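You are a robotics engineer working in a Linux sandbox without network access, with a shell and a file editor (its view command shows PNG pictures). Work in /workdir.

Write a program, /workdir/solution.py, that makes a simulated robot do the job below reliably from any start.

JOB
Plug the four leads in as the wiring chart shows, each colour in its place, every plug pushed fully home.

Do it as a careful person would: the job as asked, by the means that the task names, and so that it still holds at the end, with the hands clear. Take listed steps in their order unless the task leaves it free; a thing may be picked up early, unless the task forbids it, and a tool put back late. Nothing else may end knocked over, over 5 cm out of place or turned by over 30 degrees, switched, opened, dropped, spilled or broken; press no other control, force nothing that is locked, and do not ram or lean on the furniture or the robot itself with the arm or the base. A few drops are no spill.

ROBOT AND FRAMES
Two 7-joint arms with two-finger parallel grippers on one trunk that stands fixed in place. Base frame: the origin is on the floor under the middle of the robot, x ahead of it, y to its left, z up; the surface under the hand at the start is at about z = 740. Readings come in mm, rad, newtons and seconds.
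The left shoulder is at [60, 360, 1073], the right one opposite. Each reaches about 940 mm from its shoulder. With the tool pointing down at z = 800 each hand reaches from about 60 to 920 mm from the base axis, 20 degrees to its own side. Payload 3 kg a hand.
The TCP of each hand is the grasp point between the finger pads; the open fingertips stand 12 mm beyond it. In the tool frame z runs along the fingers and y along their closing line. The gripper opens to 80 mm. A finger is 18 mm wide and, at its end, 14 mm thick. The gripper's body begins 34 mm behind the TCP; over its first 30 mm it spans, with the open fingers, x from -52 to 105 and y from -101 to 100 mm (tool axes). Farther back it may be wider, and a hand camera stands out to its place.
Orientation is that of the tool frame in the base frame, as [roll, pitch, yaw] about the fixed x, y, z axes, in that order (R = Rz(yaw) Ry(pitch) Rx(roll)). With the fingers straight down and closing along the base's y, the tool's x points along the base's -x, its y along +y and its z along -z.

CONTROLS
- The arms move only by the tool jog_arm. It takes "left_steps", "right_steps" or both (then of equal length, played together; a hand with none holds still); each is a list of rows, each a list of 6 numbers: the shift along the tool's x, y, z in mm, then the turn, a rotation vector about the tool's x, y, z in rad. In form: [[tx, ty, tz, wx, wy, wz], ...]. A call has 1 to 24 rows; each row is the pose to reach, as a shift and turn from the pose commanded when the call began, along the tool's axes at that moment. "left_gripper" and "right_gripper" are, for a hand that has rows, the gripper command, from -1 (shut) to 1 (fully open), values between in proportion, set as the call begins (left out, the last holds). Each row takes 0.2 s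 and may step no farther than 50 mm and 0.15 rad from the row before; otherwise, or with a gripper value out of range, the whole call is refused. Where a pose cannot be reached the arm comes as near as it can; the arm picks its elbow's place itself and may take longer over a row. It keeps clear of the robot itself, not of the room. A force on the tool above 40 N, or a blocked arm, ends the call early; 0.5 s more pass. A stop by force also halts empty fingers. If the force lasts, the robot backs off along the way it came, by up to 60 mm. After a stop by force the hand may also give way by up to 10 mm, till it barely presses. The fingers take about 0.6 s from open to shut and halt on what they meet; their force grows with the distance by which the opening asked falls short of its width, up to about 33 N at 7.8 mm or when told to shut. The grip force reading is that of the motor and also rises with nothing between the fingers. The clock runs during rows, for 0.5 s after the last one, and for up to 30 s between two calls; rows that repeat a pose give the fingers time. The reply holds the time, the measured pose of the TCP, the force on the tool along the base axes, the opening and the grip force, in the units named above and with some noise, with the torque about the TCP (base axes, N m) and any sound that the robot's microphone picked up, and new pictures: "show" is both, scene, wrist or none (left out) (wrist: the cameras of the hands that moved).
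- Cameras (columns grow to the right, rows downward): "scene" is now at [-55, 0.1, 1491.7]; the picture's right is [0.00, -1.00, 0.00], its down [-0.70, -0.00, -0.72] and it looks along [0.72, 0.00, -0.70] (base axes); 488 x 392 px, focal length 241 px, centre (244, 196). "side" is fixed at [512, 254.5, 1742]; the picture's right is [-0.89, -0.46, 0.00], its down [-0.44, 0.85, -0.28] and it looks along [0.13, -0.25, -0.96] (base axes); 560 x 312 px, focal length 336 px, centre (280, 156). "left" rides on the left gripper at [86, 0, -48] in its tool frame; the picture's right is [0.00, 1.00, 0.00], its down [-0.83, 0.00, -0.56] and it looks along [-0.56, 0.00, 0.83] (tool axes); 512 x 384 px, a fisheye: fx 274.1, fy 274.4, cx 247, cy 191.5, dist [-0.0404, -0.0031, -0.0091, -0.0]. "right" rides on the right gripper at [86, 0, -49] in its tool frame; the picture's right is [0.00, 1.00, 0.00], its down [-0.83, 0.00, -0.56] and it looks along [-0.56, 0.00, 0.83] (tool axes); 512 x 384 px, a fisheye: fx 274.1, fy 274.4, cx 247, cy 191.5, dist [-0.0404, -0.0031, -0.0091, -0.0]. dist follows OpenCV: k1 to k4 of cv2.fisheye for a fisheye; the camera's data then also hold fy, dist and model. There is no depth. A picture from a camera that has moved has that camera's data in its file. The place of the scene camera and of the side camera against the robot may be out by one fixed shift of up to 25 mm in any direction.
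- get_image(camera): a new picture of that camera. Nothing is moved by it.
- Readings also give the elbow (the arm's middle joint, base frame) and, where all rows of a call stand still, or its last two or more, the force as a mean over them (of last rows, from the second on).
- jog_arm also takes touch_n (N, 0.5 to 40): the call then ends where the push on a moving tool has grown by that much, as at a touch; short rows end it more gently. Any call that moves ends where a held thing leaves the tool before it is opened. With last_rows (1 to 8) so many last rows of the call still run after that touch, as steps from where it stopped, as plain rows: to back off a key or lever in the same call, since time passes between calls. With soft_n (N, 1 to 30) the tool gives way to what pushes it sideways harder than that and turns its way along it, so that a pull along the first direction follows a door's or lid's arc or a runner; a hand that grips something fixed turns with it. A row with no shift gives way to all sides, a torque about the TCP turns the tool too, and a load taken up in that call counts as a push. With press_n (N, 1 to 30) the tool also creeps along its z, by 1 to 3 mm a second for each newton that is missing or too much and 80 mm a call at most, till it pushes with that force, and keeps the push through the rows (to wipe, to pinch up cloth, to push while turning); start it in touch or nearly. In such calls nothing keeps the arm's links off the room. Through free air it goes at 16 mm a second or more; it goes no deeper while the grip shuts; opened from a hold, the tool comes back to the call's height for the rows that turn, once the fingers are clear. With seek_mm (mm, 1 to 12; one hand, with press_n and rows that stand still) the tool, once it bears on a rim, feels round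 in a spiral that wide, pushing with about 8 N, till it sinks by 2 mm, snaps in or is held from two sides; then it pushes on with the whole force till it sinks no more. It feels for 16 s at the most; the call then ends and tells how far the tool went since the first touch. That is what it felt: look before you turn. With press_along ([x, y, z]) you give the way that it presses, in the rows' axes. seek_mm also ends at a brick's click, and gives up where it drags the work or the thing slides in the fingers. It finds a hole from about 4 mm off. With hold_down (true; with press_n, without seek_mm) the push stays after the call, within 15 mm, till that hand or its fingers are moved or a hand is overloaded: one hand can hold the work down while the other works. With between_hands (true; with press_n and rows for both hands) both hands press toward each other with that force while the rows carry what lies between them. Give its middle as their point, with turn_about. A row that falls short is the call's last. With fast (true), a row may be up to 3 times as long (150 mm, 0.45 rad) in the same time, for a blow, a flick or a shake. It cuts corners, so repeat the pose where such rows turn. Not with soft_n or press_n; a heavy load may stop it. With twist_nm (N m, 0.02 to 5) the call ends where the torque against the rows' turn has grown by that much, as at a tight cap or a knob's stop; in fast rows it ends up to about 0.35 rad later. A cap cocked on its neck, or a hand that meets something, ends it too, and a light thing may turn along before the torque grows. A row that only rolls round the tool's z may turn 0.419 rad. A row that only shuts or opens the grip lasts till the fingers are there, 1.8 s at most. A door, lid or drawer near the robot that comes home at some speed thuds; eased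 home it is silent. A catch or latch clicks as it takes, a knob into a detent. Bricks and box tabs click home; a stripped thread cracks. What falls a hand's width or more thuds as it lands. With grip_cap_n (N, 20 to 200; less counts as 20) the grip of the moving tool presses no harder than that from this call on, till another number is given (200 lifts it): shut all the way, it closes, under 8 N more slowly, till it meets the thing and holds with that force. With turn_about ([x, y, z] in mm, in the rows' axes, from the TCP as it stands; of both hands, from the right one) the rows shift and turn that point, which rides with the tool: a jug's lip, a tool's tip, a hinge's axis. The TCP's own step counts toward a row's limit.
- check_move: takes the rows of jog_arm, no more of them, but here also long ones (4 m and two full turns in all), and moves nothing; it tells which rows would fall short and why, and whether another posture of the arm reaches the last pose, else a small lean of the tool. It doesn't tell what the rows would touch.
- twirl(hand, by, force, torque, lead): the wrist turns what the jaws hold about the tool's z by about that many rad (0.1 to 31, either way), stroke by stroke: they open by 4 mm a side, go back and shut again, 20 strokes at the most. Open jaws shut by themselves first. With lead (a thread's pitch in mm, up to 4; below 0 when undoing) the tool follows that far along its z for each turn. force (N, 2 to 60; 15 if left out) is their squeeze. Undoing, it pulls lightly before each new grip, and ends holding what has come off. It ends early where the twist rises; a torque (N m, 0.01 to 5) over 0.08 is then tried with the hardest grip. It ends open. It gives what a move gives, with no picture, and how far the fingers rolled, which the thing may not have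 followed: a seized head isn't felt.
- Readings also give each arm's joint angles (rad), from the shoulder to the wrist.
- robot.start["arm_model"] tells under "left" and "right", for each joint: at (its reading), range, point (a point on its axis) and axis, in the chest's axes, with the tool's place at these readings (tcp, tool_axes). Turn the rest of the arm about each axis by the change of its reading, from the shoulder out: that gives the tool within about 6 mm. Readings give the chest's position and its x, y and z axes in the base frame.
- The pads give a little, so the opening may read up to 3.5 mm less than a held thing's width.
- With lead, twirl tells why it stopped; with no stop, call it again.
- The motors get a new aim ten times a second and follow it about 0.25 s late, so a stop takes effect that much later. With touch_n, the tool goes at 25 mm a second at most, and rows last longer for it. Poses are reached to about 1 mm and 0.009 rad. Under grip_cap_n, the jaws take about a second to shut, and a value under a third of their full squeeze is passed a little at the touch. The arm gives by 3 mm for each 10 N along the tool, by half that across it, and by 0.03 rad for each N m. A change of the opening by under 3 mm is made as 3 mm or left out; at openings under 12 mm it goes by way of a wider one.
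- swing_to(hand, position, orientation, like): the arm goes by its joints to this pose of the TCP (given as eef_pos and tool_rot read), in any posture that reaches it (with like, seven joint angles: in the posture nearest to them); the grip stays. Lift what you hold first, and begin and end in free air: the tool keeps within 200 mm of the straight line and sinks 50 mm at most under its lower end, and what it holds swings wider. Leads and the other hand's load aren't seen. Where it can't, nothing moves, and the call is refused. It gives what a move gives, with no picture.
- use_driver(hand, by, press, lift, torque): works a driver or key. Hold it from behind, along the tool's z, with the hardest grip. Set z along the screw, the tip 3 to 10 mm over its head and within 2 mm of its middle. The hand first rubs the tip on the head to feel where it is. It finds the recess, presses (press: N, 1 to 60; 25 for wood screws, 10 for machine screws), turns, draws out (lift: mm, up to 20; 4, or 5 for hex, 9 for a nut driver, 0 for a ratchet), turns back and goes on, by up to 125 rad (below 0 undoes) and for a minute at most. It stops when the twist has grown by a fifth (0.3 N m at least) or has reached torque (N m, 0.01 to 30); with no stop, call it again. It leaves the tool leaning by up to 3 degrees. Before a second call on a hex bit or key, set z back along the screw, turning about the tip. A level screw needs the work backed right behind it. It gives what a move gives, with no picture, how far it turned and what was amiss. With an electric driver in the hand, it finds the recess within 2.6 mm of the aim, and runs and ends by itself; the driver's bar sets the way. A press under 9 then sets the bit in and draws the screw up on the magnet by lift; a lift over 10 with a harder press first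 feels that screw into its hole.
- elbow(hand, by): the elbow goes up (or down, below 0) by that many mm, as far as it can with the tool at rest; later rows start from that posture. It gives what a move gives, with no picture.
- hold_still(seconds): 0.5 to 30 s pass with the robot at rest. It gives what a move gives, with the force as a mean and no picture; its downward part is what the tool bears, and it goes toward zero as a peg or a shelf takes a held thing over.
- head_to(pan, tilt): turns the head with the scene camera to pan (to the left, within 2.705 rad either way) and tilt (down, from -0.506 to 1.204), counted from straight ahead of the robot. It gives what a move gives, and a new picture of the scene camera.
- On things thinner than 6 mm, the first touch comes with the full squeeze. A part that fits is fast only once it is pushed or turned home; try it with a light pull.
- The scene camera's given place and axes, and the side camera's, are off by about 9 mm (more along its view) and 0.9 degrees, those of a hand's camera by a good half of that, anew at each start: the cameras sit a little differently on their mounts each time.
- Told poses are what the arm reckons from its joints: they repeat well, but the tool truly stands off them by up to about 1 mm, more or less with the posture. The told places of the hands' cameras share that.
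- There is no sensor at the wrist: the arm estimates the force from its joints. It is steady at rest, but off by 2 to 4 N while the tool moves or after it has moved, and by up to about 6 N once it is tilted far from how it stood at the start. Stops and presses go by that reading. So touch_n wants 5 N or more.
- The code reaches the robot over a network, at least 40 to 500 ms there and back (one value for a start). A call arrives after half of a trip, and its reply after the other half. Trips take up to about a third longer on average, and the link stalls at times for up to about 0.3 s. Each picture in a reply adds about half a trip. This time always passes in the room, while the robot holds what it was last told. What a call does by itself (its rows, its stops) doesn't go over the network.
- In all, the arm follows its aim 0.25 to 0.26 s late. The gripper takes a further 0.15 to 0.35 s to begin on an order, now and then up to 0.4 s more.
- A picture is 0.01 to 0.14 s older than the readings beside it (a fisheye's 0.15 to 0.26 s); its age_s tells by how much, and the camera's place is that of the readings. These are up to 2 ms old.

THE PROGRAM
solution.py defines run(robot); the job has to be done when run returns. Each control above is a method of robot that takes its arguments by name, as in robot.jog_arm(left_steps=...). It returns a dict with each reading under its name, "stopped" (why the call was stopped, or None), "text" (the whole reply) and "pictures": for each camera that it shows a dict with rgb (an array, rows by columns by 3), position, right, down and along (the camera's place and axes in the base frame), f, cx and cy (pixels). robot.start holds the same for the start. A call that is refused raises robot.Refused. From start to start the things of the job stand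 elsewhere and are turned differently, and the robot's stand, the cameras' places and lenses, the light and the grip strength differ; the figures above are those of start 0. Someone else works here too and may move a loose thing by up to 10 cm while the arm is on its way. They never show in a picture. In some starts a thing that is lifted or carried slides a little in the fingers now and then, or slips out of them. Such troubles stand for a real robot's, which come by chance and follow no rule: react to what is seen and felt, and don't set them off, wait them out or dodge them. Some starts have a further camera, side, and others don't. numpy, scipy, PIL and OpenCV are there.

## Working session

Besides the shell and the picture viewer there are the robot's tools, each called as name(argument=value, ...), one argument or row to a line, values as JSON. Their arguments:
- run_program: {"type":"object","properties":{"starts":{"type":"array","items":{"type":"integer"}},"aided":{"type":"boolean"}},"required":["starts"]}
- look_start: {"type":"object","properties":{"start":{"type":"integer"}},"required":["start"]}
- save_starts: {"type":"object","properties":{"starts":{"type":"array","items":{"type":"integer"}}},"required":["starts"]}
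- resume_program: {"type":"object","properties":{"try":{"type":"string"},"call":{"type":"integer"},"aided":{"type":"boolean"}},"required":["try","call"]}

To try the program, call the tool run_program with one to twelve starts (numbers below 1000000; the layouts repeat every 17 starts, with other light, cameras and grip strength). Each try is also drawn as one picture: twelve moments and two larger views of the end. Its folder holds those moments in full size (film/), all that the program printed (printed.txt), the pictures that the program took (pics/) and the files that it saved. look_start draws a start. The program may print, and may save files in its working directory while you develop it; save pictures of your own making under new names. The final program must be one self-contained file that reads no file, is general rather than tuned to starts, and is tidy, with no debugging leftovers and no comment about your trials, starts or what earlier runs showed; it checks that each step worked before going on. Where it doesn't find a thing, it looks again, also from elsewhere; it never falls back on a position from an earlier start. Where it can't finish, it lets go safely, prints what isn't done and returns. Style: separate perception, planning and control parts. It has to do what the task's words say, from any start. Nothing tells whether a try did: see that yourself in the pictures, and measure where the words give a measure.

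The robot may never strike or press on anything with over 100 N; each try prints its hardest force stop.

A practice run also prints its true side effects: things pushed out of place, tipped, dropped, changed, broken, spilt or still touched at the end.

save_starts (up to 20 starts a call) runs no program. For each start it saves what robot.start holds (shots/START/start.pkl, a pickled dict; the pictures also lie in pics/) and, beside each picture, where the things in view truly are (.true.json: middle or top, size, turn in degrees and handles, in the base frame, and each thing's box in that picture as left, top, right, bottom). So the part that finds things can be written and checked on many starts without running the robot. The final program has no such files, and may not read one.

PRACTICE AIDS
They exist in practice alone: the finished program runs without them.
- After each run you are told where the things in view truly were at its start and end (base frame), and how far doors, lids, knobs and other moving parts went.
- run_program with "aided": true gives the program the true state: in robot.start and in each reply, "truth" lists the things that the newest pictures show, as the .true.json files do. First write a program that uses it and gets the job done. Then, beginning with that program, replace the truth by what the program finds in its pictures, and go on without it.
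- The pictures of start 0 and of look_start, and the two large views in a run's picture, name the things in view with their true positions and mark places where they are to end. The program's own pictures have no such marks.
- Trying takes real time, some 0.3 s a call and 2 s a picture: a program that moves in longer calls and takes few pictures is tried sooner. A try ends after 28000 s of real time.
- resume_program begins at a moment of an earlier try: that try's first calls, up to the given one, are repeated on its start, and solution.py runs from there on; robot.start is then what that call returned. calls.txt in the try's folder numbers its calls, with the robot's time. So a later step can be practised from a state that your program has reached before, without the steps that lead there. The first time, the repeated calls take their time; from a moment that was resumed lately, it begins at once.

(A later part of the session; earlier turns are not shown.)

```bash
cd /workdir && cat parts/p4_plan.py
```

```text
# ---- Picking a plug up and bringing it to its socket, or to a better place

OPENING = 30.0                      # of the fingers, to take a plug and to let it go
CARRY_Z = TABLE_Z + 365.0           # of the TCP when a whole lead hangs from the hand
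PIN_DEPTH = PIN_END - (SEATED_Z - DECK_Z)
CORD_SPAN = 235.0                   # how far apart the boots of one lead may be taken


@dataclass(frozen=True)
class Grip:
    """A way to take a lying plug: the hand leans toward the pin, or away from it."""
    lean: float = LEAN
    camera_ahead: bool = True

    def pose(self, plug):
        """The pose at which the fingers touch the table on both sides of the barrel."""
        height = 12.0 * np.cos(self.lean) + 9.0 * abs(np.sin(self.lean))
        axes = tool_axes(yaw_of(plug.axis), self.lean, self.camera_ahead)
        height = max(TABLE_Z + height, plug.middle[2])
        return Pose(at_height(plug.point(GRIP_PLACE * self.lean / LEAN), height), axes)

    def hold(self):
        """The plug in the tool frame, once it is gripped."""
        plug = Plug(LYING_Z * UP, level(0.0))
        return plug.in_tool(self.pose(plug))


PLUGGING_GRIP = Grip()
MOVING_GRIPS = (Grip(-0.3, False), Grip(0.3), Grip(-0.3), Grip(0.3, False), Grip(-LEAN, False), PLUGGING_GRIP)


@dataclass
class Plan:
    """What a hand does with one plug; its poses, by name, all lie on the route."""
    colour: str
    plug: Plug
    grip: Grip
    poses: dict
    socket: tuple = None            # None if the plug is only laid elsewhere
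    route: Route = None

    @property
    def hand(self):
        return self.route.hand


def standing_pose(hold, tip, yaw):
    """The pose, leaning toward yaw, at which the held plug stands upright on this point."""
    axes = tool_axes(yaw, np.arctan2(hold.axis[0], hold.axis[2]))
    return Pose(tip - axes @ hold.point(PIN_END), axes)


def picking_poses(plug, grip, lift):
    pose = grip.pose(plug)
    return {"look": pose.shifted(75.0 * UP - 25.0 * pose.axes[:, 2]), "above": pose.shifted(40.0 * UP),
            "grip": pose, "lifted": pose.shifted(lift * UP)}


def raised_pose(plug, grip):
    """The whole lead hangs from the hand."""
    return Pose(at_height(plug.point(-40.0), CARRY_Z), grip.pose(plug).axes)


def halfway_pose(start, end, hand):
    """The middle of a turn; a roll of the wrist goes the way round that this arm allows."""
    halfway = start.toward(end, 0.5).shifted(20.0 * UP)
    roll = rotation_vector(start.axes.T @ end.axes)
    if np.linalg.norm(roll) > 2.2 and roll[2] * SIDE[hand] > 0:
        halfway.axes = halfway.axes @ rotation(np.pi * unit(roll))
    return halfway


def seating_poses(place, yaw, hold):
    seat = standing_pose(hold, place - PIN_DEPTH * UP, yaw)
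    return {"hover": seat.shifted((PIN_DEPTH + 8.0) * UP), "seat": seat}


def nearing_poses(hover, start, hand):
    """For a lead's second plug; the camera sees the socket beyond it."""
    sight = hover.shifted(70.0 * UP - 65.0 * level(yaw_of(hover.axes[:, 2])))
    return {"halfway": halfway_pose(start, sight, hand), "sight": sight,
            "low": hover.shifted(20.0 * UP - 45.0 * level(yaw_of(hover.axes[:, 2])))}


def landing_poses(hover, outward, back):
    """For a lead's first plug: the hanging one is set down so far out from the socket, and drawn
    after the hand as low as can be, so that it stays away from the box."""
    carried = Pose(at_height(hover.position + back * outward, CARRY_Z - 30.0), hover.axes)
    return {"carried": carried, "landed": carried.shifted(-75.0 * UP),
            "sight": hover.shifted(135.0 * outward + 75.0 * UP), "low": hover.shifted(105.0 * outward)}


def laying_poses(laid, grip, lift):
    return {"over": grip.pose(laid).shifted(lift * UP), "rest": grip.pose(laid)}


class Planner:
    """Chooses hand, grip and way for what is to be done with a plug."""
    GOOD_COST = 4.0

    def __init__(self, bench, models):
        self.bench, self.models = bench, models
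        self.daring = 0.0           # from 0 to 1: how much of the usual gaps may be given up

    def hand_room(self, poses, socket=None):
        return hand_room(poses, self.bench.blocks(socket), OPENING) + 4.0 * self.daring

    def clutter(self, colour, but=None):
        """Points of the other leads, and of this lead's plugs but one, on the table."""
        points = [points for other, points in self.bench.cords.items() if other != colour]
        points += [[plug.point(along) for along in range(-27, 50, 3)]
                   for plugs in self.bench.loose.values() for plug in plugs if plug is not but]
        return np.vstack([np.zeros((4, 3)), *points])

    def finger_room(self, colour, plug):
        """The gap between the clutter and the patch of table that the fingers sweep."""
        patch = Block(plug.point(-2.0), (9.0, OPENING / 2 + 14.0, 50.0), yaw_of(plug.axis))
        return np.sort(patch.distance(self.clutter(colour, plug)))[3]

    def box_room(self, points):
        return np.min([block.distance(points) for device in self.bench.devices.values()
                       for block in device.blocks()])

    def on_table(self, point):
        """Whether the point is in the part of the table that lies before the boxes."""
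        origins = np.array([device.origin for device in self.bench.devices.values()])
        return (point[0] > np.median(origins[:, 0]) - 400.0
                and origins[:, 1].min() - 130.0 < point[1] < origins[:, 1].max() + 130.0)

    def within_cord(self, colour, plug):
        """Whether the plug can be here without pulling at the lead's end that is plugged in."""
        return all(np.linalg.norm(anchor.point(BOOT_END) - plug.point(BOOT_END)) < CORD_SPAN
                   for anchor in self.bench.anchors(colour))

    def routed(self, plan, hand, posture=None):
        """The plan with this arm's best route, from the posture if one is given; or None.
        While a whole lead hangs from the hand, the arm is free to change its posture."""
        model, blocks, poses = self.models[hand], self.bench.blocks(plan.socket), list(plan.poses.values())
        split = list(plan.poses).index("carried") if "carried" in plan.poses else len(poses)
        first, second = poses[:split], poses[split:]
        if any(self.hand_room(subdivided(part, 25.0, 0.2), plan.socket) < 0 for part in (first, second) if part):
            return None
        routes = model.routes(first, blocks, 1) if posture is None else model.routes(first, blocks, 0, posture[None])
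        route = routes[0] if routes else None
        if routes and second:
            route = model.bridged(routes, model.routes(second, blocks, len(second) - 1), blocks)
        return replace(plan, route=route) if route else None

    def refitted(self, plan, plug, posture):
        """The plan for the plug as it has been seen from close by, or None."""
        lift = plan.poses["lifted"].position[2] - plan.poses["grip"].position[2]
        poses = plan.poses | picking_poses(plug, plan.grip, lift) | {"look": plan.poses["look"]}
        return self.routed(replace(plan, plug=plug, poses=poses), plan.hand, posture)

    def reaches(self, hand, poses):
        return self.hand_room(poses) > 0 and bool(self.models[hand].routes(poses, self.bench.blocks()))

    def best(self, candidates):
        """Of pairs of a plan and a hand, the first that is good, or else the best."""
        plans = []
        for plan, hand in candidates:
            plan = self.routed(plan, hand)
            if plan is not None:
                plans.append(plan)
                if plan.route.cost < self.GOOD_COST or len(plans) > 4:
                    break
        return min(plans, key=lambda plan: plan.route.cost, default=None)

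    def hands_for(self, plug, grip, side):
        poses = list(picking_poses(plug, grip, 50.0).values())
        return [hand for hand in (HANDS if side > 0 else HANDS[::-1]) if self.reaches(hand, poses)]

    def plugging_yaws(self, socket, liked, hold):
        """The ways that the hand may lean at this socket, best first."""
        seat, rated = self.bench.place(socket) - PIN_DEPTH * UP, []
        for yaw in np.linspace(-0.9, 0.9, 13):
            room = self.hand_room([standing_pose(hold, seat, yaw)], socket)
            if room > 0:
                rated.append((abs(yaw - liked) - 0.05 * min(room, 8.0), yaw))
        return [yaw for _, yaw in sorted(rated)]

    def trails(self, colour, socket):
        """Directions out from the socket along which the lead's other plug may be drawn, best first."""
        place = at_height(self.bench.place(socket), LYING_Z)
        clutter = np.vstack([np.zeros((1, 3)), *[points for other, points in self.bench.cords.items() if other != colour]])

        def worth(outward):
            room = np.mean([min(flat_distance(clutter, place + way * outward).min(), 40.0) for way in (100, 130, 160, 200)])
            return 0.5 * room + self.box_room(place + 110.0 * outward)

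        return sorted((level(np.pi + swerve) for swerve in (0.0, 0.25, -0.25, 0.5, -0.5)), key=worth, reverse=True)

    def curl(self, colour, plug):
        """1 if the plug's cord will bend to the left of the hand that holds it upright, else -1."""
        offsets = self.bench.cords[colour] - plug.middle
        return 1.0 if (offsets @ PLUGGING_GRIP.pose(plug).axes[:, 1]).sum() > 0 else -1.0

    def plugging(self, colour, plug, socket):
        """A plan that puts this plug into this socket, or None."""
        place, first = self.bench.place(socket), not self.bench.anchors(colour)
        hold, start = PLUGGING_GRIP.hold(), picking_poses(plug, PLUGGING_GRIP, 100.0)

        def candidates():
            for hand in self.hands_for(plug, PLUGGING_GRIP, plug.middle[1] + place[1]):
                liked = 0.6 * self.curl(colour, plug) if first else -0.15 * SIDE[hand]
                for yaw in self.plugging_yaws(socket, liked, hold)[:5]:
                    ending = seating_poses(place, yaw, hold)
                    if not self.reaches(hand, list(ending.values())):
                        continue
                    if first:
                        ways = [{"raised": raised_pose(plug, PLUGGING_GRIP)} | landing_poses(ending["hover"], outward, back)
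                                for outward in self.trails(colour, socket)[:2] for back in (270.0, 220.0)]
                    else:
                        ways = [nearing_poses(ending["hover"], start["lifted"], hand)]
                    for way in ways:
                        yield Plan(colour, plug, PLUGGING_GRIP, start | way | ending, socket), hand

        return self.best(candidates())

    def resting_places(self, colour, plug):
        """Plugs laid on free table, from where they are likely to be plugged in well."""
        bench, anchors = self.bench, self.bench.anchors(colour)
        clutter = self.clutter(colour, plug)
        middle = np.mean([bench.place(end) for end in bench.open_ends(colour)], 0)
        rated = []
        for back, left in itertools.product(range(120, 301, 20), range(-210, 211, 30)):
            spot = at_height(middle + [-back, left, 0.0], LYING_Z)
            outward = yaw_of(spot - anchors[0].middle) if anchors else 0.0
            for swerve in (-0.8, -0.4, 0.0, 0.4, 0.8):
                laid = Plug(spot, level(outward + swerve))
                box_room = self.box_room(spot)
                if not (self.on_table(laid.point(-150.0)) and self.within_cord(colour, laid)
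                        and box_room > (140.0 if anchors else 90.0)):
                    continue
                span = min(model.span(PLUGGING_GRIP.pose(laid)) for model in self.models.values())
                room = min(flat_distance(clutter, laid.point(along)).min() for along in (-60.0, -15.0, 15.0, 40.0))
                worth = (min(room, 50.0) - 0.1 * abs(spot[1] - 0.7 * middle[1]) - 20.0 * abs(swerve)
                         + (0.5 if anchors else -0.05) * box_room - 500.0 * max(span - 0.9, 0.0))
                if room > 12.0:
                    rated.append((worth, laid))
        return [laid for _, laid in sorted(rated, key=lambda pair: -pair[0])]

    def moving(self, colour, plug):
        """A plan that lays this plug where a plan for plugging it in exists, or None."""
        ends, anchored = self.bench.open_ends(colour), bool(self.bench.anchors(colour))
        grips = [(grip, hand) for grip in MOVING_GRIPS for hand in self.hands_for(plug, grip, plug.middle[1])]
        for laid in self.resting_places(colour, plug)[:45:3] if grips else []:

            def candidates():
                for grip, hand in grips[:5]:
                    poses = picking_poses(plug, grip, 30.0)
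                    if not anchored:
                        over = Pose(at_height(laid.point(-120.0), CARRY_Z), grip.pose(laid).axes)
                        poses |= {"raised": raised_pose(plug, grip), "carried": over, "landed": over.shifted(-60.0 * UP)}
                    yield Plan(colour, plug, grip, poses | laying_poses(laid, grip, 30.0)), hand

            plan = self.best(candidates())
            if plan is not None and any(self.plugging(colour, laid, end) for end in ends):
                return plan
        return None

    def order(self):
        """The unfinished leads: first those begun, then those with a clear table before their sockets."""
        def urgency(colour):
            front = np.mean([self.bench.place(end) for end in self.bench.wiring[colour]], 0) - 140.0 * level(0.0)
            points = [points for other, points in self.bench.cords.items() if other != colour]
            return len(self.bench.open_ends(colour)), (flat_distance(np.vstack([np.zeros(3), *points]), front) < 130.0).sum()
        return sorted(self.bench.unfinished(), key=urgency)

    def next_step(self, colour, daring):
        """The best thing to do next with a plug of this lead that has room for the fingers."""
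        self.daring, least_room = daring, 3.0 - 14.0 * daring
        plugs = sorted(self.bench.loose.get(colour, []), key=lambda plug: -self.finger_room(colour, plug))
        plugs = [plug for plug in plugs if self.finger_room(colour, plug) > least_room]
        plans = []
        for socket, plug in itertools.product(self.bench.open_ends(colour), plugs):
            plans.append(self.plugging(colour, plug, socket))
            if plans[-1] is not None and plans[-1].route.cost < self.GOOD_COST:
                break
        plans = [plan for plan in plans if plan is not None and plan.route.cost < 3 * self.GOOD_COST]
        if plans:
            return min(plans, key=lambda plan: plan.route.cost)
        return next(filter(None, (self.moving(colour, plug) for plug in plugs)), None)
```

```bash
cd /workdir && cat parts/p5_rig.py parts/p6_scout.py parts/p7_job.py
```

```text
# ======================================================================================
# Control
# ======================================================================================

class Setback(Exception):
    """A step did not work out; the job goes on from a fresh look."""


class Refusal(Setback):
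    """The robot refused a call and did not move."""


class Rig:
    """Moves the robot, takes pictures and keeps the latest readings."""
    GIVE = 0.4                      # mm by which the tool stays behind its aim for each newton

    def __init__(self, robot):
        self.robot = robot
        self.reading = robot.start
        self.models = {hand: ArmModel(robot.start, hand) for hand in HANDS}
        self.aims = {hand: self.pose(hand) for hand in HANDS}       # the poses last commanded
        self.cameras = {hand: Camera(robot.start["pictures"][hand], self.pose(hand)) for hand in HANDS}

    def pose(self, hand):
        return Pose(np.array(self.reading[f"{hand}_eef_pos"]),
                    Rotation.from_euler("xyz", self.reading[f"{hand}_tool_rot"]).as_matrix())

    def posture(self, hand):
        return np.array(self.reading[f"{hand}_joint angles"])

    def width(self, hand):
        return self.reading[f"{hand}_width"]

    def force(self, hand):
        return np.array(self.reading[f"{hand}_contact_force"])

    def _call(self, control, **arguments):
        try:
            self.reading = getattr(self.robot, control)(**arguments)
        except self.robot.Refused as refusal:
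            raise Refusal(f"{control} was refused: {refusal}") from refusal
        return self.reading

    def _rows(self, hand, rows, **options):
        return self._call("jog_arm", **{f"{hand}_steps": np.asarray(rows, float).tolist()}, **options)

    def wait(self, seconds):
        self._call("hold_still", seconds=seconds)

    def look(self, hand):
        picture = self.robot.get_image(camera=hand)["pictures"][hand]
        return View(picture, self.cameras[hand], self.pose(hand), self.width(hand))

    def grip(self, hand, opening):
        if abs(self.width(hand) - opening) > 2.0:
            self._rows(hand, np.zeros((1, 6)), **{f"{hand}_gripper": float(opening / 40.0 - 1.0)})

    def line(self, hand, goal, step=20.0, **options):
        """A straight move in steps of at most so many mm, as far as it gets."""
        here = self.aims[hand]
        count = min(here.steps_to(goal, step, 0.12), max(24, here.steps_to(goal, 48.0, 0.14)))
        whole = np.r_[here.to_tool(goal.position), rotation_vector(here.axes.T @ goal.axes)]
        reply = self._rows(hand, np.outer(np.arange(1, count + 1) / count, whole), **options)
        self.aims[hand] = self.pose(hand) if reply["stopped"] else goal
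        return reply

    def press(self, hand, rows, force, along, **options):
        """Plays the rows while the tool presses along this direction of its own."""
        reply = self._rows(hand, rows, press_n=force, press_along=along.tolist(), **options)
        pose = self.pose(hand)
        self.aims[hand] = pose if reply["stopped"] else pose.shifted(self.GIVE * force * pose.axes @ along)
        return reply

    def jog(self, hand, goal, step=20.0):
        """A straight move through free air."""
        if not self.line(hand, goal, step)["stopped"] and self.pose(hand).steps_to(goal, 3.5, 0.03) > 1:
            self.aims[hand] = self.pose(hand)
            self.line(hand, goal, step)
        self._confirm(hand, goal)

    def swing(self, hand, goal, posture):
        """A move by the joints."""
        angles = Rotation.from_matrix(goal.axes).as_euler("xyz")
        self._call("swing_to", hand=hand, position=goal.position.tolist(),
                   orientation=angles.tolist(), like=posture.tolist())
        self.aims[hand] = self.pose(hand) if self.reading["stopped"] else goal
        self._confirm(hand, goal)

    def _confirm(self, hand, goal):
        if self.reading["stopped"]:
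            raise Setback(self.reading["stopped"])
        if self.pose(hand).steps_to(goal, 8.0, 0.06) > 1:
            self.aims[hand] = self.pose(hand)
            raise Setback(f"the {hand} hand fell short of its goal")

    def follow(self, route, until):
        """Goes along the route, up to the given pose of it, in moves that hardly leave it."""
        hand, last = route.hand, route.index(until)
        at = route.nearest(self.pose(hand), last)
        while at < last:
            end = self.models[hand].stride(route, at, last)
            try:
                self.swing(hand, route.poses[end], route.postures[end])
            except Refusal:
                for pose in route.poses[at + 1:end + 1]:
                    self.jog(hand, pose)
            at = end

    def travel(self, route, blocks):
        """Goes through free air to the beginning of the route."""
        hand, model = route.hand, self.models[route.hand]
        way = model.transit(self.posture(hand), route.postures[0], blocks)
        if way is None and self.pose(hand).position[2] < CARRY_Z - 50.0:
            self.jog(hand, self.pose(hand).shifted(100.0 * UP - 30.0 * level(0.0)))
            way = model.transit(self.posture(hand), route.postures[0], blocks)
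        if way is None:
            raise Setback(f"there is no free way for the {hand} arm")
        for posture in way[:-1]:
            self.swing(hand, model.pose_at(posture), posture)
        self.swing(hand, route.poses[0], route.postures[0])


class Scout:
    """Takes the hand cameras around and keeps the bench up to date with what they see."""
    UNSURVEYED = [Block(np.array([950.0, 0.0, TABLE_Z]), (250.0, 600.0, 120.0)),
                  Block(np.array([1080.0, 0.0, TABLE_Z]), (170.0, 600.0, 290.0))]
    # Views of the left hand, mirrored for the right: x, y, distance, yaw, slant, camera ahead.
    SURVEY = ((620, 300, 380, 0.0, 0.2, False), (740, 290, 320, 0.3, 0.5, False), (700, 200, 300, 0.0, 0.0, True),
              (720, 80, 300, -0.8, 0.7, False), (620, 50, 380, 0.0, 0.2, False))

    def __init__(self, rig, bench):
        self.rig, self.bench = rig, bench
        self.parked = set()

    def blocks(self):
        return self.bench.blocks() if self.bench.devices else self.UNSURVEYED

    def route_to(self, hand, pose):
        """The arm's best posture for this pose, as a route; or None."""
        if hand_room([pose], self.blocks(), 80.0) < 10.0:
            return None
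        return min(self.rig.models[hand].routes([pose], self.blocks()), default=None,
                   key=lambda route: route.cost + 0.5 * np.linalg.norm(route.postures[0] - self.rig.posture(hand)))

    def park(self, hand):
        if hand not in self.parked:
            self.rig.travel(self.route_to(hand, parked_pose(hand)), self.blocks())
            self.parked.add(hand)

    def begin(self, route):
        """Brings a hand to the beginning of its route, with the other one out of the way."""
        self.park(HANDS[route.hand == "left"])
        self.parked.discard(route.hand)
        self.rig.travel(route, self.blocks())

    def view_from(self, pose, hands=HANDS):
        """A picture from this pose by whichever hand gets there best, or None."""
        routes = [route for hand in hands if (route := self.route_to(hand, pose))]
        if not routes:
            return None
        route = min(routes, key=lambda route: route.cost + 3.0 * (route.hand in self.parked))
        self.begin(route)
        self.rig.grip(route.hand, 80.0)
        return self.rig.look(route.hand)

    def survey(self):
        views, marks = [], []
        for hand in HANDS[::-1]:
            for x, y, distance, yaw, slant, ahead in self.SURVEY:
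                target = np.array([x, SIDE[hand] * y, DECK_Z])
                view = self.view_from(viewing_pose(target, distance, SIDE[hand] * yaw, slant, ahead), [hand])
                if view.camera.cast is None:
                    view.camera.cast = table_cast(view, target - 60.0 * level(0.0))
                views.append(view)
                marks += find_marks(view, np.array([770.0, target[1], 0.0]), 640.0, BOX_YAWS)
        groups = group_marks(marks)
        calibrate(groups)
        devices, spare = assemble_devices(groups)
        strobes = sorted([d for d in devices if d.kind == "STROBE"], key=lambda d: -d.origin[1])
        for device in devices:
            device.name = device.kind
        for i, device in enumerate(strobes):
            device.name = f"STROBE {i + 1}"
        self.bench.devices = {device.name: device for device in devices}
        self.bench.wiring = {"YELLOW": (("PEDAL", "OUT"), ("CONTROL", "PEDAL")), "RED": (("CONTROL", "OUT"), ("STROBE 1", "IN")),
                             "BLUE": (("STROBE 1", "LINK"), ("STROBE 2", "IN")), "GREEN": (("STROBE 2", "LINK"), ("STROBE 3", "IN"))}
        for view in sorted(views, key=lambda view: -view.axes[2, 2]):
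            self.note(view)

    def note(self, view):
        note_leads(self.bench, view, self.bench.unfinished())

    def search(self, colour, thorough=False):
        """Looks for the loose plugs of a lead where they are likely or, if thorough, everywhere."""
        bench = self.bench
        targets = [anchor.point(0.0) - 110.0 * level(0.0) for anchor in bench.anchors(colour)]
        targets += [np.median(bench.cords[colour], 0)] if len(bench.cords.get(colour, ())) else []
        looks = list(itertools.product(targets, (0.0, 0.7, -0.7)))
        if thorough:
            origins = np.array([device.origin for device in bench.devices.values()])
            looks += [(np.array([np.median(origins[:, 0]) - 200.0, y, 0.0]), 0.0)
                      for y in np.linspace(origins[:, 1].max(), origins[:, 1].min(), 4)]
        for target, yaw in looks:
            view = self.view_from(viewing_pose(at_height(target, TABLE_Z), 300.0, yaw, 0.35))
            if view is not None:
                self.note(view)
                if len(bench.loose[colour]) >= len(bench.open_ends(colour)):
                    return


class Handler:
    """Carries out one plan: takes the plug up and plugs it in, or lays it elsewhere."""
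    PUSH = 25.0                     # N

    def __init__(self, rig, scout, planner, plan):
        self.rig, self.scout, self.planner, self.bench = rig, scout, planner, planner.bench
        self.plan, self.hand, self.colour = plan, plan.hand, plan.colour
        self.hold = plan.grip.hold()

    def run(self):
        self.aim()
        try:
            self.pick()
            self.carry()
            if self.plan.socket:
                self.plug_in()
            else:
                self.set_down(self.plan.poses["rest"])
        except Setback:
            self.put_back()
            raise

    def holds_plug(self):
        return 2 * BARREL_RADIUS - 3.0 < self.rig.width(self.hand) < 2 * BARREL_RADIUS + 1.0

    def refit(self, plug):
        self.plan = self.planner.refitted(self.plan, plug, self.rig.posture(self.hand))
        if self.plan is None:
            raise Setback(f"the {self.colour} plug lies otherwise than was thought")

    def aim(self):
        """Brings the open hand over the plug and fits the plan to how it lies now."""
        rig, hand, known = self.rig, self.hand, self.plan.plug
        self.scout.begin(self.plan.route)
        rig.grip(hand, 60.0)
        view = rig.look(hand)
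        note_devices(self.bench, view, known.middle, 0.0)
        self.scout.note(view)
        near = [plug for plug in self.bench.loose[self.colour]
                if flat_distance(plug.middle, known.middle) < 25.0 and plug is not known]
        if not near or near[0].axis @ known.axis < 0.8:
            raise Setback(f"the {self.colour} plug is not where it was")
        self.refit(near[0])
        rig.grip(hand, OPENING)
        rig.jog(hand, self.plan.poses["above"])
        plug = placed_in_height(near[0], view, rig.look(hand), self.colour)
        if plug is None:
            self.bench.loose[self.colour] = []
            raise Setback(f"the {self.colour} plug has been moved")
        self.plan = replace(self.plan, poses=self.plan.poses | {"grip": self.plan.grip.pose(plug)})

    def pick(self):
        rig, hand = self.rig, self.hand
        self.touch_down(self.plan.poses["grip"])
        rig.grip(hand, 0.0)
        self.bench.loose[self.colour] = []
        if not self.holds_plug():
            raise Setback(f"the fingers missed the {self.colour} plug")
        if self.plan.socket and not self.bench.anchors(self.colour):
            gauge_camera(rig.look(hand), self.colour, self.hold)
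        rig.jog(hand, self.plan.poses["lifted"])

    def touch_down(self, pose):
        """Lowers the hand to this pose, or until the fingers touch the table."""
        self.rig.jog(self.hand, pose.shifted(20.0 * UP))
        self.rig.line(self.hand, pose.shifted(-5.0 * UP), step=2.5, touch_n=6.0)

    def carry(self):
        for name, pose in self.plan.poses.items():
            if name in ("raised", "carried", "landed", "sight", "over"):
                self.rig.follow(self.plan.route, pose)
                if name == "carried":
                    self.rig.wait(1.5)          # for the hanging end to swing less
                if not self.holds_plug():
                    raise Setback(f"the {self.colour} plug has slipped from the fingers")
        self.bench.cords[self.colour] = np.zeros((0, 3))

    def set_down(self, pose):
        self.touch_down(pose)
        self.rig.grip(self.hand, OPENING)
        self.rig.jog(self.hand, pose.shifted(50.0 * UP))
        self.bench.cords[self.colour] = pose.position[None]

    def put_back(self):
        """After a setback: lays a plug that is still held where it came from, and withdraws."""
        if self.holds_plug():
            self.rig.follow(self.plan.route.reversed(), self.plan.poses["above"])
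            self.set_down(self.plan.poses["grip"])
        else:
            self.let_go()

    def let_go(self):
        self.rig.grip(self.hand, OPENING)
        here = self.rig.pose(self.hand)
        self.rig.jog(self.hand, here.shifted(-70.0 * here.axes[:, 2]))

    def sight(self):
        """Finds where the socket is and how the plug sits in the fingers."""
        rig, poses, name = self.rig, self.plan.poses, self.plan.socket[0]
        place, views, seen = self.bench.place(self.plan.socket), [], False
        for share in (0.0, 0.4, 0.8):
            rig.jog(self.hand, poses["sight"].toward(poses["low"], share))
            views.append(rig.look(self.hand))
            seen = seen or any(socket[0] == name for socket in note_devices(self.bench, views[-1], place, 0.3))
        if not seen or flat_distance(place, self.bench.place(self.plan.socket)) > 20.0:
            raise Setback(f"{name} is not where it was")
        hold = held_plug(views, self.colour, PLUGGING_GRIP.hold())
        if hold is None:
            raise Setback(f"the {self.colour} plug does not sit well in the fingers")
        self.hold = hold

    def depth(self):
        """How far the tip of the held plug is below the top of the boxes."""
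        return DECK_Z - self.hold.in_base(self.rig.pose(self.hand)).point(PIN_END)[2]

    def enter(self, miss):
        """Brings the tip of the pin into the socket, aiming so far beyond it. Tells if it is in."""
        rig, hand, socket = self.rig, self.hand, self.plan.socket
        yaws = self.planner.plugging_yaws(socket, yaw_of(self.plan.poses["seat"].axes[:, 2]), self.hold)
        if not yaws:
            raise Setback(f"the hand has no room at {' '.join(socket)}")
        over = standing_pose(self.hold, self.bench.place(socket) + miss * level(yaws[0]), yaws[0])
        rig.jog(hand, over.shifted(8.0 * UP))
        rig.line(hand, over.shifted(-12.0 * UP), step=2.0, touch_n=10.0)
        if self.depth() < 6.0 and not rig.press(hand, np.zeros((1, 6)), 12.0, self.hold.axis, seek_mm=7.0)["stopped"]:
            return False
        return self.depth() > 6.0

    def rock(self, angle, count):
        """Pushes the plug in its socket while tilting it to and fro."""
        rows = np.outer(angle * np.sin(np.linspace(0.0, 2 * np.pi, count + 1)[1:]), np.eye(6)[4])
        pivot = self.hold.point(PIN_END - self.depth() / 2)
        return self.rig.press(self.hand, rows, self.PUSH, self.hold.axis, turn_about=pivot.tolist())

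    def push_home(self):
        """Pushes, and frees the plug if it binds. Tells whether it was heard to snap in."""
        rig, hand = self.rig, self.hand
        seat = rig.pose(hand).shifted((self.depth() - PIN_DEPTH - 9.0) * UP)
        heard = rig.line(hand, seat, step=2.0, touch_n=self.PUSH + 3.0)["text"]
        for angle in (0.0, 0.08, 0.0, 0.12):
            if "snap" in heard or self.depth() > PIN_DEPTH + 3.0:
                break
            if angle:
                heard = self.rock(angle, 24)["text"]
            else:
                heard = rig.press(hand, np.zeros((1, 6)), self.PUSH, self.hold.axis, seek_mm=3.0)["text"]
        if "snap" in heard:
            self.rock(0.02, 10)
        return "snap" in heard

    def lift_out(self):
        """Draws the plug out of its socket. Tells whether it came without a pull."""
        free = self.rig.pose(self.hand).shifted((self.depth() + 12.0) * UP)
        self.rig.line(self.hand, self.rig.pose(self.hand))
        return not self.rig.line(self.hand, free, step=3.0, touch_n=6.0)["stopped"]

    def plug_in(self):
        for miss in (0.0, -4.0, 4.0):
            self.sight()
            if self.enter(miss) and self.push_home() or not self.lift_out():
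                break
        else:
            raise Setback(f"the {self.colour} plug does not go into {' '.join(self.plan.socket)}")
        self.let_go()
        if standing_height(self.rig.look(self.hand), self.colour, self.bench.place(self.plan.socket)) is None:
            raise Setback(f"the {self.colour} plug is not in {' '.join(self.plan.socket)}")
        self.bench.plugged.add(self.plan.socket)


class Job:
    """Goes on with the best step that is open, until all plugs are in."""
    MOST_STEPS = 30

    def __init__(self, robot):
        self.rig = Rig(robot)
        self.bench = Bench()
        self.scout = Scout(self.rig, self.bench)
        self.planner = Planner(self.bench, self.rig.models)

    def choose(self):
        for daring in (0.0, 0.5, 1.0):
            for colour in self.planner.order():
                if not self.bench.loose[colour] and not daring:
                    self.scout.search(colour)
                plan = self.planner.next_step(colour, daring)
                if plan is not None:
                    return plan
        return None

    def step(self):
        plan = self.choose()
        if plan is None:
            for colour in self.bench.unfinished():
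                self.scout.search(colour, thorough=True)
            raise Setback("no plug can be taken")
        Handler(self.rig, self.scout, self.planner, plan).run()

    def run(self):
        self.scout.survey()
        for _ in range(self.MOST_STEPS):
            if not self.bench.unfinished():
                break
            try:
                self.step()
            except Setback as setback:
                print(f"Setback: {setback}")
        for hand in HANDS:
            self.scout.park(hand)


def run(robot):
    Job(robot).run()
```

```bash
cd /workdir && cat parts/p2_see.py parts/p2b_sockets.py
```

```text
# ======================================================================================
# Perception
# ======================================================================================

FINE_STEP = 0.25                    # mm to a pixel, where a part of a picture is looked at closely
FINGER_SECTIONS = (((0, 12), (14, 12), (0, -10), (16, -8)), ((2, -10), (16, -6), (12, -36), (30, -30)))


class Camera:
    """A hand camera: its told pose in the tool frame, the shift and turn in its own axes that
    correct that, the hue that the table top has in its pictures, and by how much a held plug's
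    pin has looked longer than it should."""

    def __init__(self, picture, tool):
        axes = np.column_stack([picture["right"], picture["down"], picture["along"]])
        self.told = Pose(tool.to_tool(picture["position"]), Rotation.from_matrix(tool.axes.T @ axes).as_matrix())
        self.mount = np.zeros(6)
        self.cast = None
        self.pin_excess = []

    @property
    def position(self):
        return self.told.to_base(self.mount[:3])

    @property
    def axes(self):
        return self.told.axes @ cv2.Rodrigues(self.mount[3:])[0]


class View:
    """A picture of a hand camera (a fisheye), with the hand's pose and opening."""

    def __init__(self, picture, camera, tool, opening):
        self.rgb = picture["rgb"]
        self.camera, self.tool, self.opening = camera, tool, opening
        self.focal = np.array([picture["f"], picture["fy"]])
        self.centre = np.array([picture["cx"], picture["cy"]])
        self.lens = np.r_[np.asarray(picture["dist"], float)[::-1], 1.0]

    @property
    def position(self):
        return self.tool.to_base(self.camera.position)

    @property
    def axes(self):
        return self.tool.axes @ self.camera.axes

    def project(self, points):
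        local = (np.asarray(points) - self.position) @ self.axes
        radius = np.hypot(local[..., 0], local[..., 1]) + 1e-9
        angle = np.arctan2(radius, local[..., 2])
        held = np.minimum(angle, 1.3)
        bent = angle * np.polyval(self.lens, held ** 2)
        return local[..., :2] * (bent / radius)[..., None] * self.focal + self.centre

    def rays(self, pixels):
        local = (np.asarray(pixels) - self.centre) / self.focal
        bent = np.linalg.norm(local, axis=-1, keepdims=True) + 1e-9
        angle = bent
        for _ in range(10):
            angle = bent / np.polyval(self.lens, np.minimum(angle, 1.3) ** 2)
        return np.concatenate([local * np.sin(angle) / bent, np.cos(angle)], -1) @ self.axes.T

    def on_level(self, pixels, z):
        """Where the pixels' rays meet the horizontal plane at this height."""
        rays = self.rays(pixels)
        return self.position + rays * ((z - self.position[2]) / np.minimum(rays[..., 2:], -1e-3))

    def sample(self, image, points):
        """The image, which has this picture's layout, at a grid of points in the room."""
        pixels = self.project(points).astype(np.float32)
        return cv2.remap(image, pixels[..., 0], pixels[..., 1], cv2.INTER_LINEAR)

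    @cached_property
    def grey(self):
        """The logarithm of the brightness, in which shadows keep their contrast."""
        return np.log(self.rgb.mean(2, dtype=np.float32) + 12.0)

    @cached_property
    def clear(self):
        """1 where the picture shows the room, 0 where it shows the hand."""
        hand = np.zeros(self.rgb.shape[:2], np.uint8)
        edge = self.project(self.tool.to_base([(20, y, -27) for y in range(-130, 131, 10)]))
        cv2.fillPoly(hand, [np.vstack([edge, [(999, 999), (-999, 999)]]).astype(np.int32)], 1)
        for side, section in itertools.product((-1, 1), FINGER_SECTIONS):
            corners = [(x, side * (self.opening / 2 + y), z) for x in (-10, 10) for y, z in section]
            pixels = self.project(self.tool.to_base(corners)).astype(np.int32)
            cv2.fillConvexPoly(hand, cv2.convexHull(pixels), 1)
        return 1.0 - cv2.dilate(hand, np.ones((17, 17), np.uint8)).astype(np.float32)


def plane_grid(middle, up, right, height, width, step):
    """Points in rows and columns, as a picture of this plane would have them."""
    rows = np.arange(-round(height / 2 / step), round(height / 2 / step) + 1) * step
    columns = np.arange(-round(width / 2 / step), round(width / 2 / step) + 1) * step
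    return middle - rows[:, None, None] * up + columns[None, :, None] * right


def level_grid(middle, yaw, height, width, step):
    return plane_grid(middle, level(yaw), level(yaw - np.pi / 2), height, width, step)


def blurred(image, sigma):
    return cv2.GaussianBlur(image, (0, 0), sigma)


def disc(size):
    return cv2.getStructuringElement(cv2.MORPH_ELLIPSE, (size, size))


def likeness(image, pattern):
    """The normalised correlation with the pattern, at each place of the pattern's middle."""
    rows, columns = (size // 2 for size in pattern.shape)
    scores = np.nan_to_num(cv2.matchTemplate(image, pattern, cv2.TM_CCOEFF_NORMED))
    return np.pad(scores, ((rows, rows), (columns, columns)))


@cache
def lettering(text, height, width):
    """Bold white capitals that fill a picture of this size."""
    sheet = np.zeros((200, 130 * len(text)), np.uint8)
    left = 20
    for letter in text:
        cv2.putText(sheet, letter, (left, 150), cv2.FONT_HERSHEY_SIMPLEX, 4.0, 255, 19, cv2.LINE_AA)
        (advance, _), _ = cv2.getTextSize(letter, cv2.FONT_HERSHEY_SIMPLEX, 4.0, 1)
        left += advance + 6
    x, y, w, h = cv2.boundingRect(sheet)
    return cv2.resize(sheet[y:y + h, x:x + w], (width, height), interpolation=cv2.INTER_AREA) / np.float32(255)


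# ---- Sockets and boxes

LABEL_SIZES = {"IN": (11.5, 16.0), "LINK": (11.5, 36.5), "OUT": (11.3, 32.0), "PEDAL": (9.7, 44.5)}
BOX_YAWS = np.radians(np.arange(-42, 43, 7))
LABEL_OFFSET = 18.5                 # a label's middle lies so far in front of its socket
MARK_OFFSET = 8.0                   # and the middle of the pattern of both so far


@dataclass
class Mark:
    """A socket, with its label, as one picture shows it."""
    label: str
    view: View
    pixel: np.ndarray
    yaw: float
    score: float

    @property
    def place(self):
        return self.view.on_level(self.pixel, DECK_Z)


def ring_pattern(grid, ring):
    radius = np.linalg.norm(grid, axis=-1)
    return np.interp(radius, [3.0, 4.0, 5.2, 5.8, 8.2, 8.8], [-0.9, -0.3, 0.2 * ring, ring, ring, 0.0]).astype(np.float32)


def detail(image, step):
    """The image without its noise and without its shadows' slow changes."""
    return blurred(image, 0.7 / step) - blurred(image, 5.0 / step)


@cache
def mark_pattern(label, step):
    fine = step / 5
    grid = level_grid(-MARK_OFFSET * level(0.0), 0.0, 60.0, 70.0, fine)
    pattern = ring_pattern(grid, 0.15 if label == "PEDAL" else 0.6)
    height, width = (round(size / fine) for size in LABEL_SIZES[label])
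    top = (len(pattern) - height) // 2 + round((LABEL_OFFSET - MARK_OFFSET) / fine)
    left = (pattern.shape[1] - width) // 2
    pattern[top:top + height, left:left + width] = lettering(label, height, width)
    pattern = detail(blurred(pattern, 0.8 / fine), fine)
    rows, columns = (size // 2 + 5 * np.arange(-round(half / step), round(half / step) + 1)
                     for size, half in zip(pattern.shape, (20.0, 26.0)))
    return pattern[np.ix_(rows, columns)]


def centre_ring(view, place):
    """The pixel of the middle of the socket near this place."""
    step = 0.25
    grid = level_grid(place, 0.0, 27.0, 27.0, step)
    image = view.sample(view.grey, grid)
    offsets = level_grid(np.zeros(3), 0.0, 20.0, 20.0, step)
    patterns = [blurred(ring_pattern(offsets, ring), 0.9 / step) for ring in (0.1, 0.7)]
    scores = max((likeness(image - blurred(image, 8.0 / step), pattern) for pattern in patterns), key=np.max)
    return view.project(grid[np.unravel_index(scores.argmax(), scores.shape)]), scores.max()


def find_marks(view, middle, size, yaws, least=0.69):
    """The sockets that the picture shows within a square of this size."""
    step = 1.25
    found = []
    for yaw in yaws:
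        grid = level_grid(at_height(middle, DECK_Z), yaw, size, size, step)
        image = detail(view.sample(view.grey, grid), step)
        shown = cv2.blur(view.sample(view.clear, grid), (33, 33)) > 0.9
        for label in LABEL_SIZES:
            scores = likeness(image, mark_pattern(label, step)) * shown
            peaks = (scores > least) & (scores == cv2.dilate(scores, np.ones((9, 9), np.uint8)))
            found += [(score, label, yaw, place + MARK_OFFSET * level(yaw))
                      for score, place in zip(scores[peaks], grid[peaks])]
    marks = []
    for score, label, yaw, place in sorted(found, key=lambda hit: -hit[0]):
        if all(flat_distance(place, mark.place) > 40.0 for mark in marks):
            marks.append(Mark(label, view, centre_ring(view, place)[0], yaw, score))
    return marks


def group_marks(marks):
    """The marks that show one and the same socket, socket by socket."""
    groups = []
    for mark in sorted(marks, key=lambda mark: -mark.score):
        same = [group for group in groups if flat_distance(group[0].place, mark.place) < 45.0]
        if not same:
            groups.append([mark])
        elif same[0][0].label == mark.label:
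            same[0].append(mark)
    return groups


def calibrate(groups):
    """Corrects the cameras' mounts so that all pictures agree on where the sockets are."""
    cameras = list({id(mark.view.camera): mark.view.camera for group in groups for mark in group}.values())
    spread = np.array([4.0, 4.0, 8.0, 0.008, 0.008, 0.008])
    count = 6 * len(cameras)

    def misfit(unknowns):
        for camera, mount in zip(cameras, unknowns[:count].reshape(-1, 6)):
            camera.mount = mount * spread
        errors = [mark.view.project(at_height(place, DECK_Z)) - mark.pixel
                  for group, place in zip(groups, unknowns[count:].reshape(-1, 2)) for mark in group]
        return np.r_[2.0 * np.ravel(errors), unknowns[:count]]

    unknowns = np.r_[np.zeros(count), np.ravel([group[0].place[:2] for group in groups])]
    for loss in ("linear", "soft_l1"):
        unknowns = least_squares(misfit, unknowns, loss=loss, f_scale=2.0).x
    misfit(unknowns)


def assemble_devices(groups):
    """The boxes that these sockets make up, and the places of the sockets left over."""
    sockets = [(group[0].label, np.median([mark.place for mark in group], 0),
                np.mean([mark.yaw for mark in group])) for group in groups]
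    devices, spare = [], set(range(len(sockets)))
    for (i, (first, left, yaw)), (j, (second, right, _)) in itertools.permutations(enumerate(sockets), 2):
        for name, kind in KINDS.items():
            beside = flat_distance(left + SOCKET_PITCH * level(yaw - np.pi / 2), right) < 20.0
            if kind.labels == (first, second) and beside:
                devices.append(Device(name, (left + right) / 2, yaw_of(left - right) - np.pi / 2))
                spare -= {i, j}
    lone = [i for i in spare if (sockets[i][0],) == KINDS["PEDAL"].labels]
    if len(lone) == 1 and any(device.kind == "CONTROL" for device in devices):
        devices.append(Device("PEDAL", *sockets[lone[0]][1:]))
        spare -= set(lone)
    return devices, [sockets[i][1] for i in spare]


def note_devices(bench, view, middle, trust):
    """Brings the boxes around this point up to date with the picture. Gives the empty sockets
    that it shows. A box that has stayed is only drawn toward its sighting, by the share trust."""
    sightings = {}
    for mark in find_marks(view, middle, 380.0, BOX_YAWS):
        alike = [(name, mark.label) for name, device in bench.devices.items() if mark.label in KINDS[device.kind].labels]
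        socket = min(alike, key=lambda socket: flat_distance(bench.place(socket), mark.place))
        if socket not in bench.plugged and flat_distance(bench.place(socket), mark.place) < 125.0:
            sightings.setdefault(socket, mark)
    for name, device in bench.devices.items():
        marks = [sightings[name, label] for label in KINDS[device.kind].labels if (name, label) in sightings]
        shifts = [mark.place - device.socket(mark.label) for mark in marks]
        if marks and min(np.linalg.norm(shifts, axis=1)) > 8.0:
            if len(marks) == 2:
                device.yaw = yaw_of(marks[0].place - marks[1].place) - np.pi / 2
            elif abs(marks[0].yaw - device.yaw) > 0.15:
                device.yaw = marks[0].yaw
            device.origin = device.origin + marks[0].place - device.socket(marks[0].label)
        elif marks:
            device.origin = device.origin + trust * min(shifts, key=np.linalg.norm)
    return sightings
```

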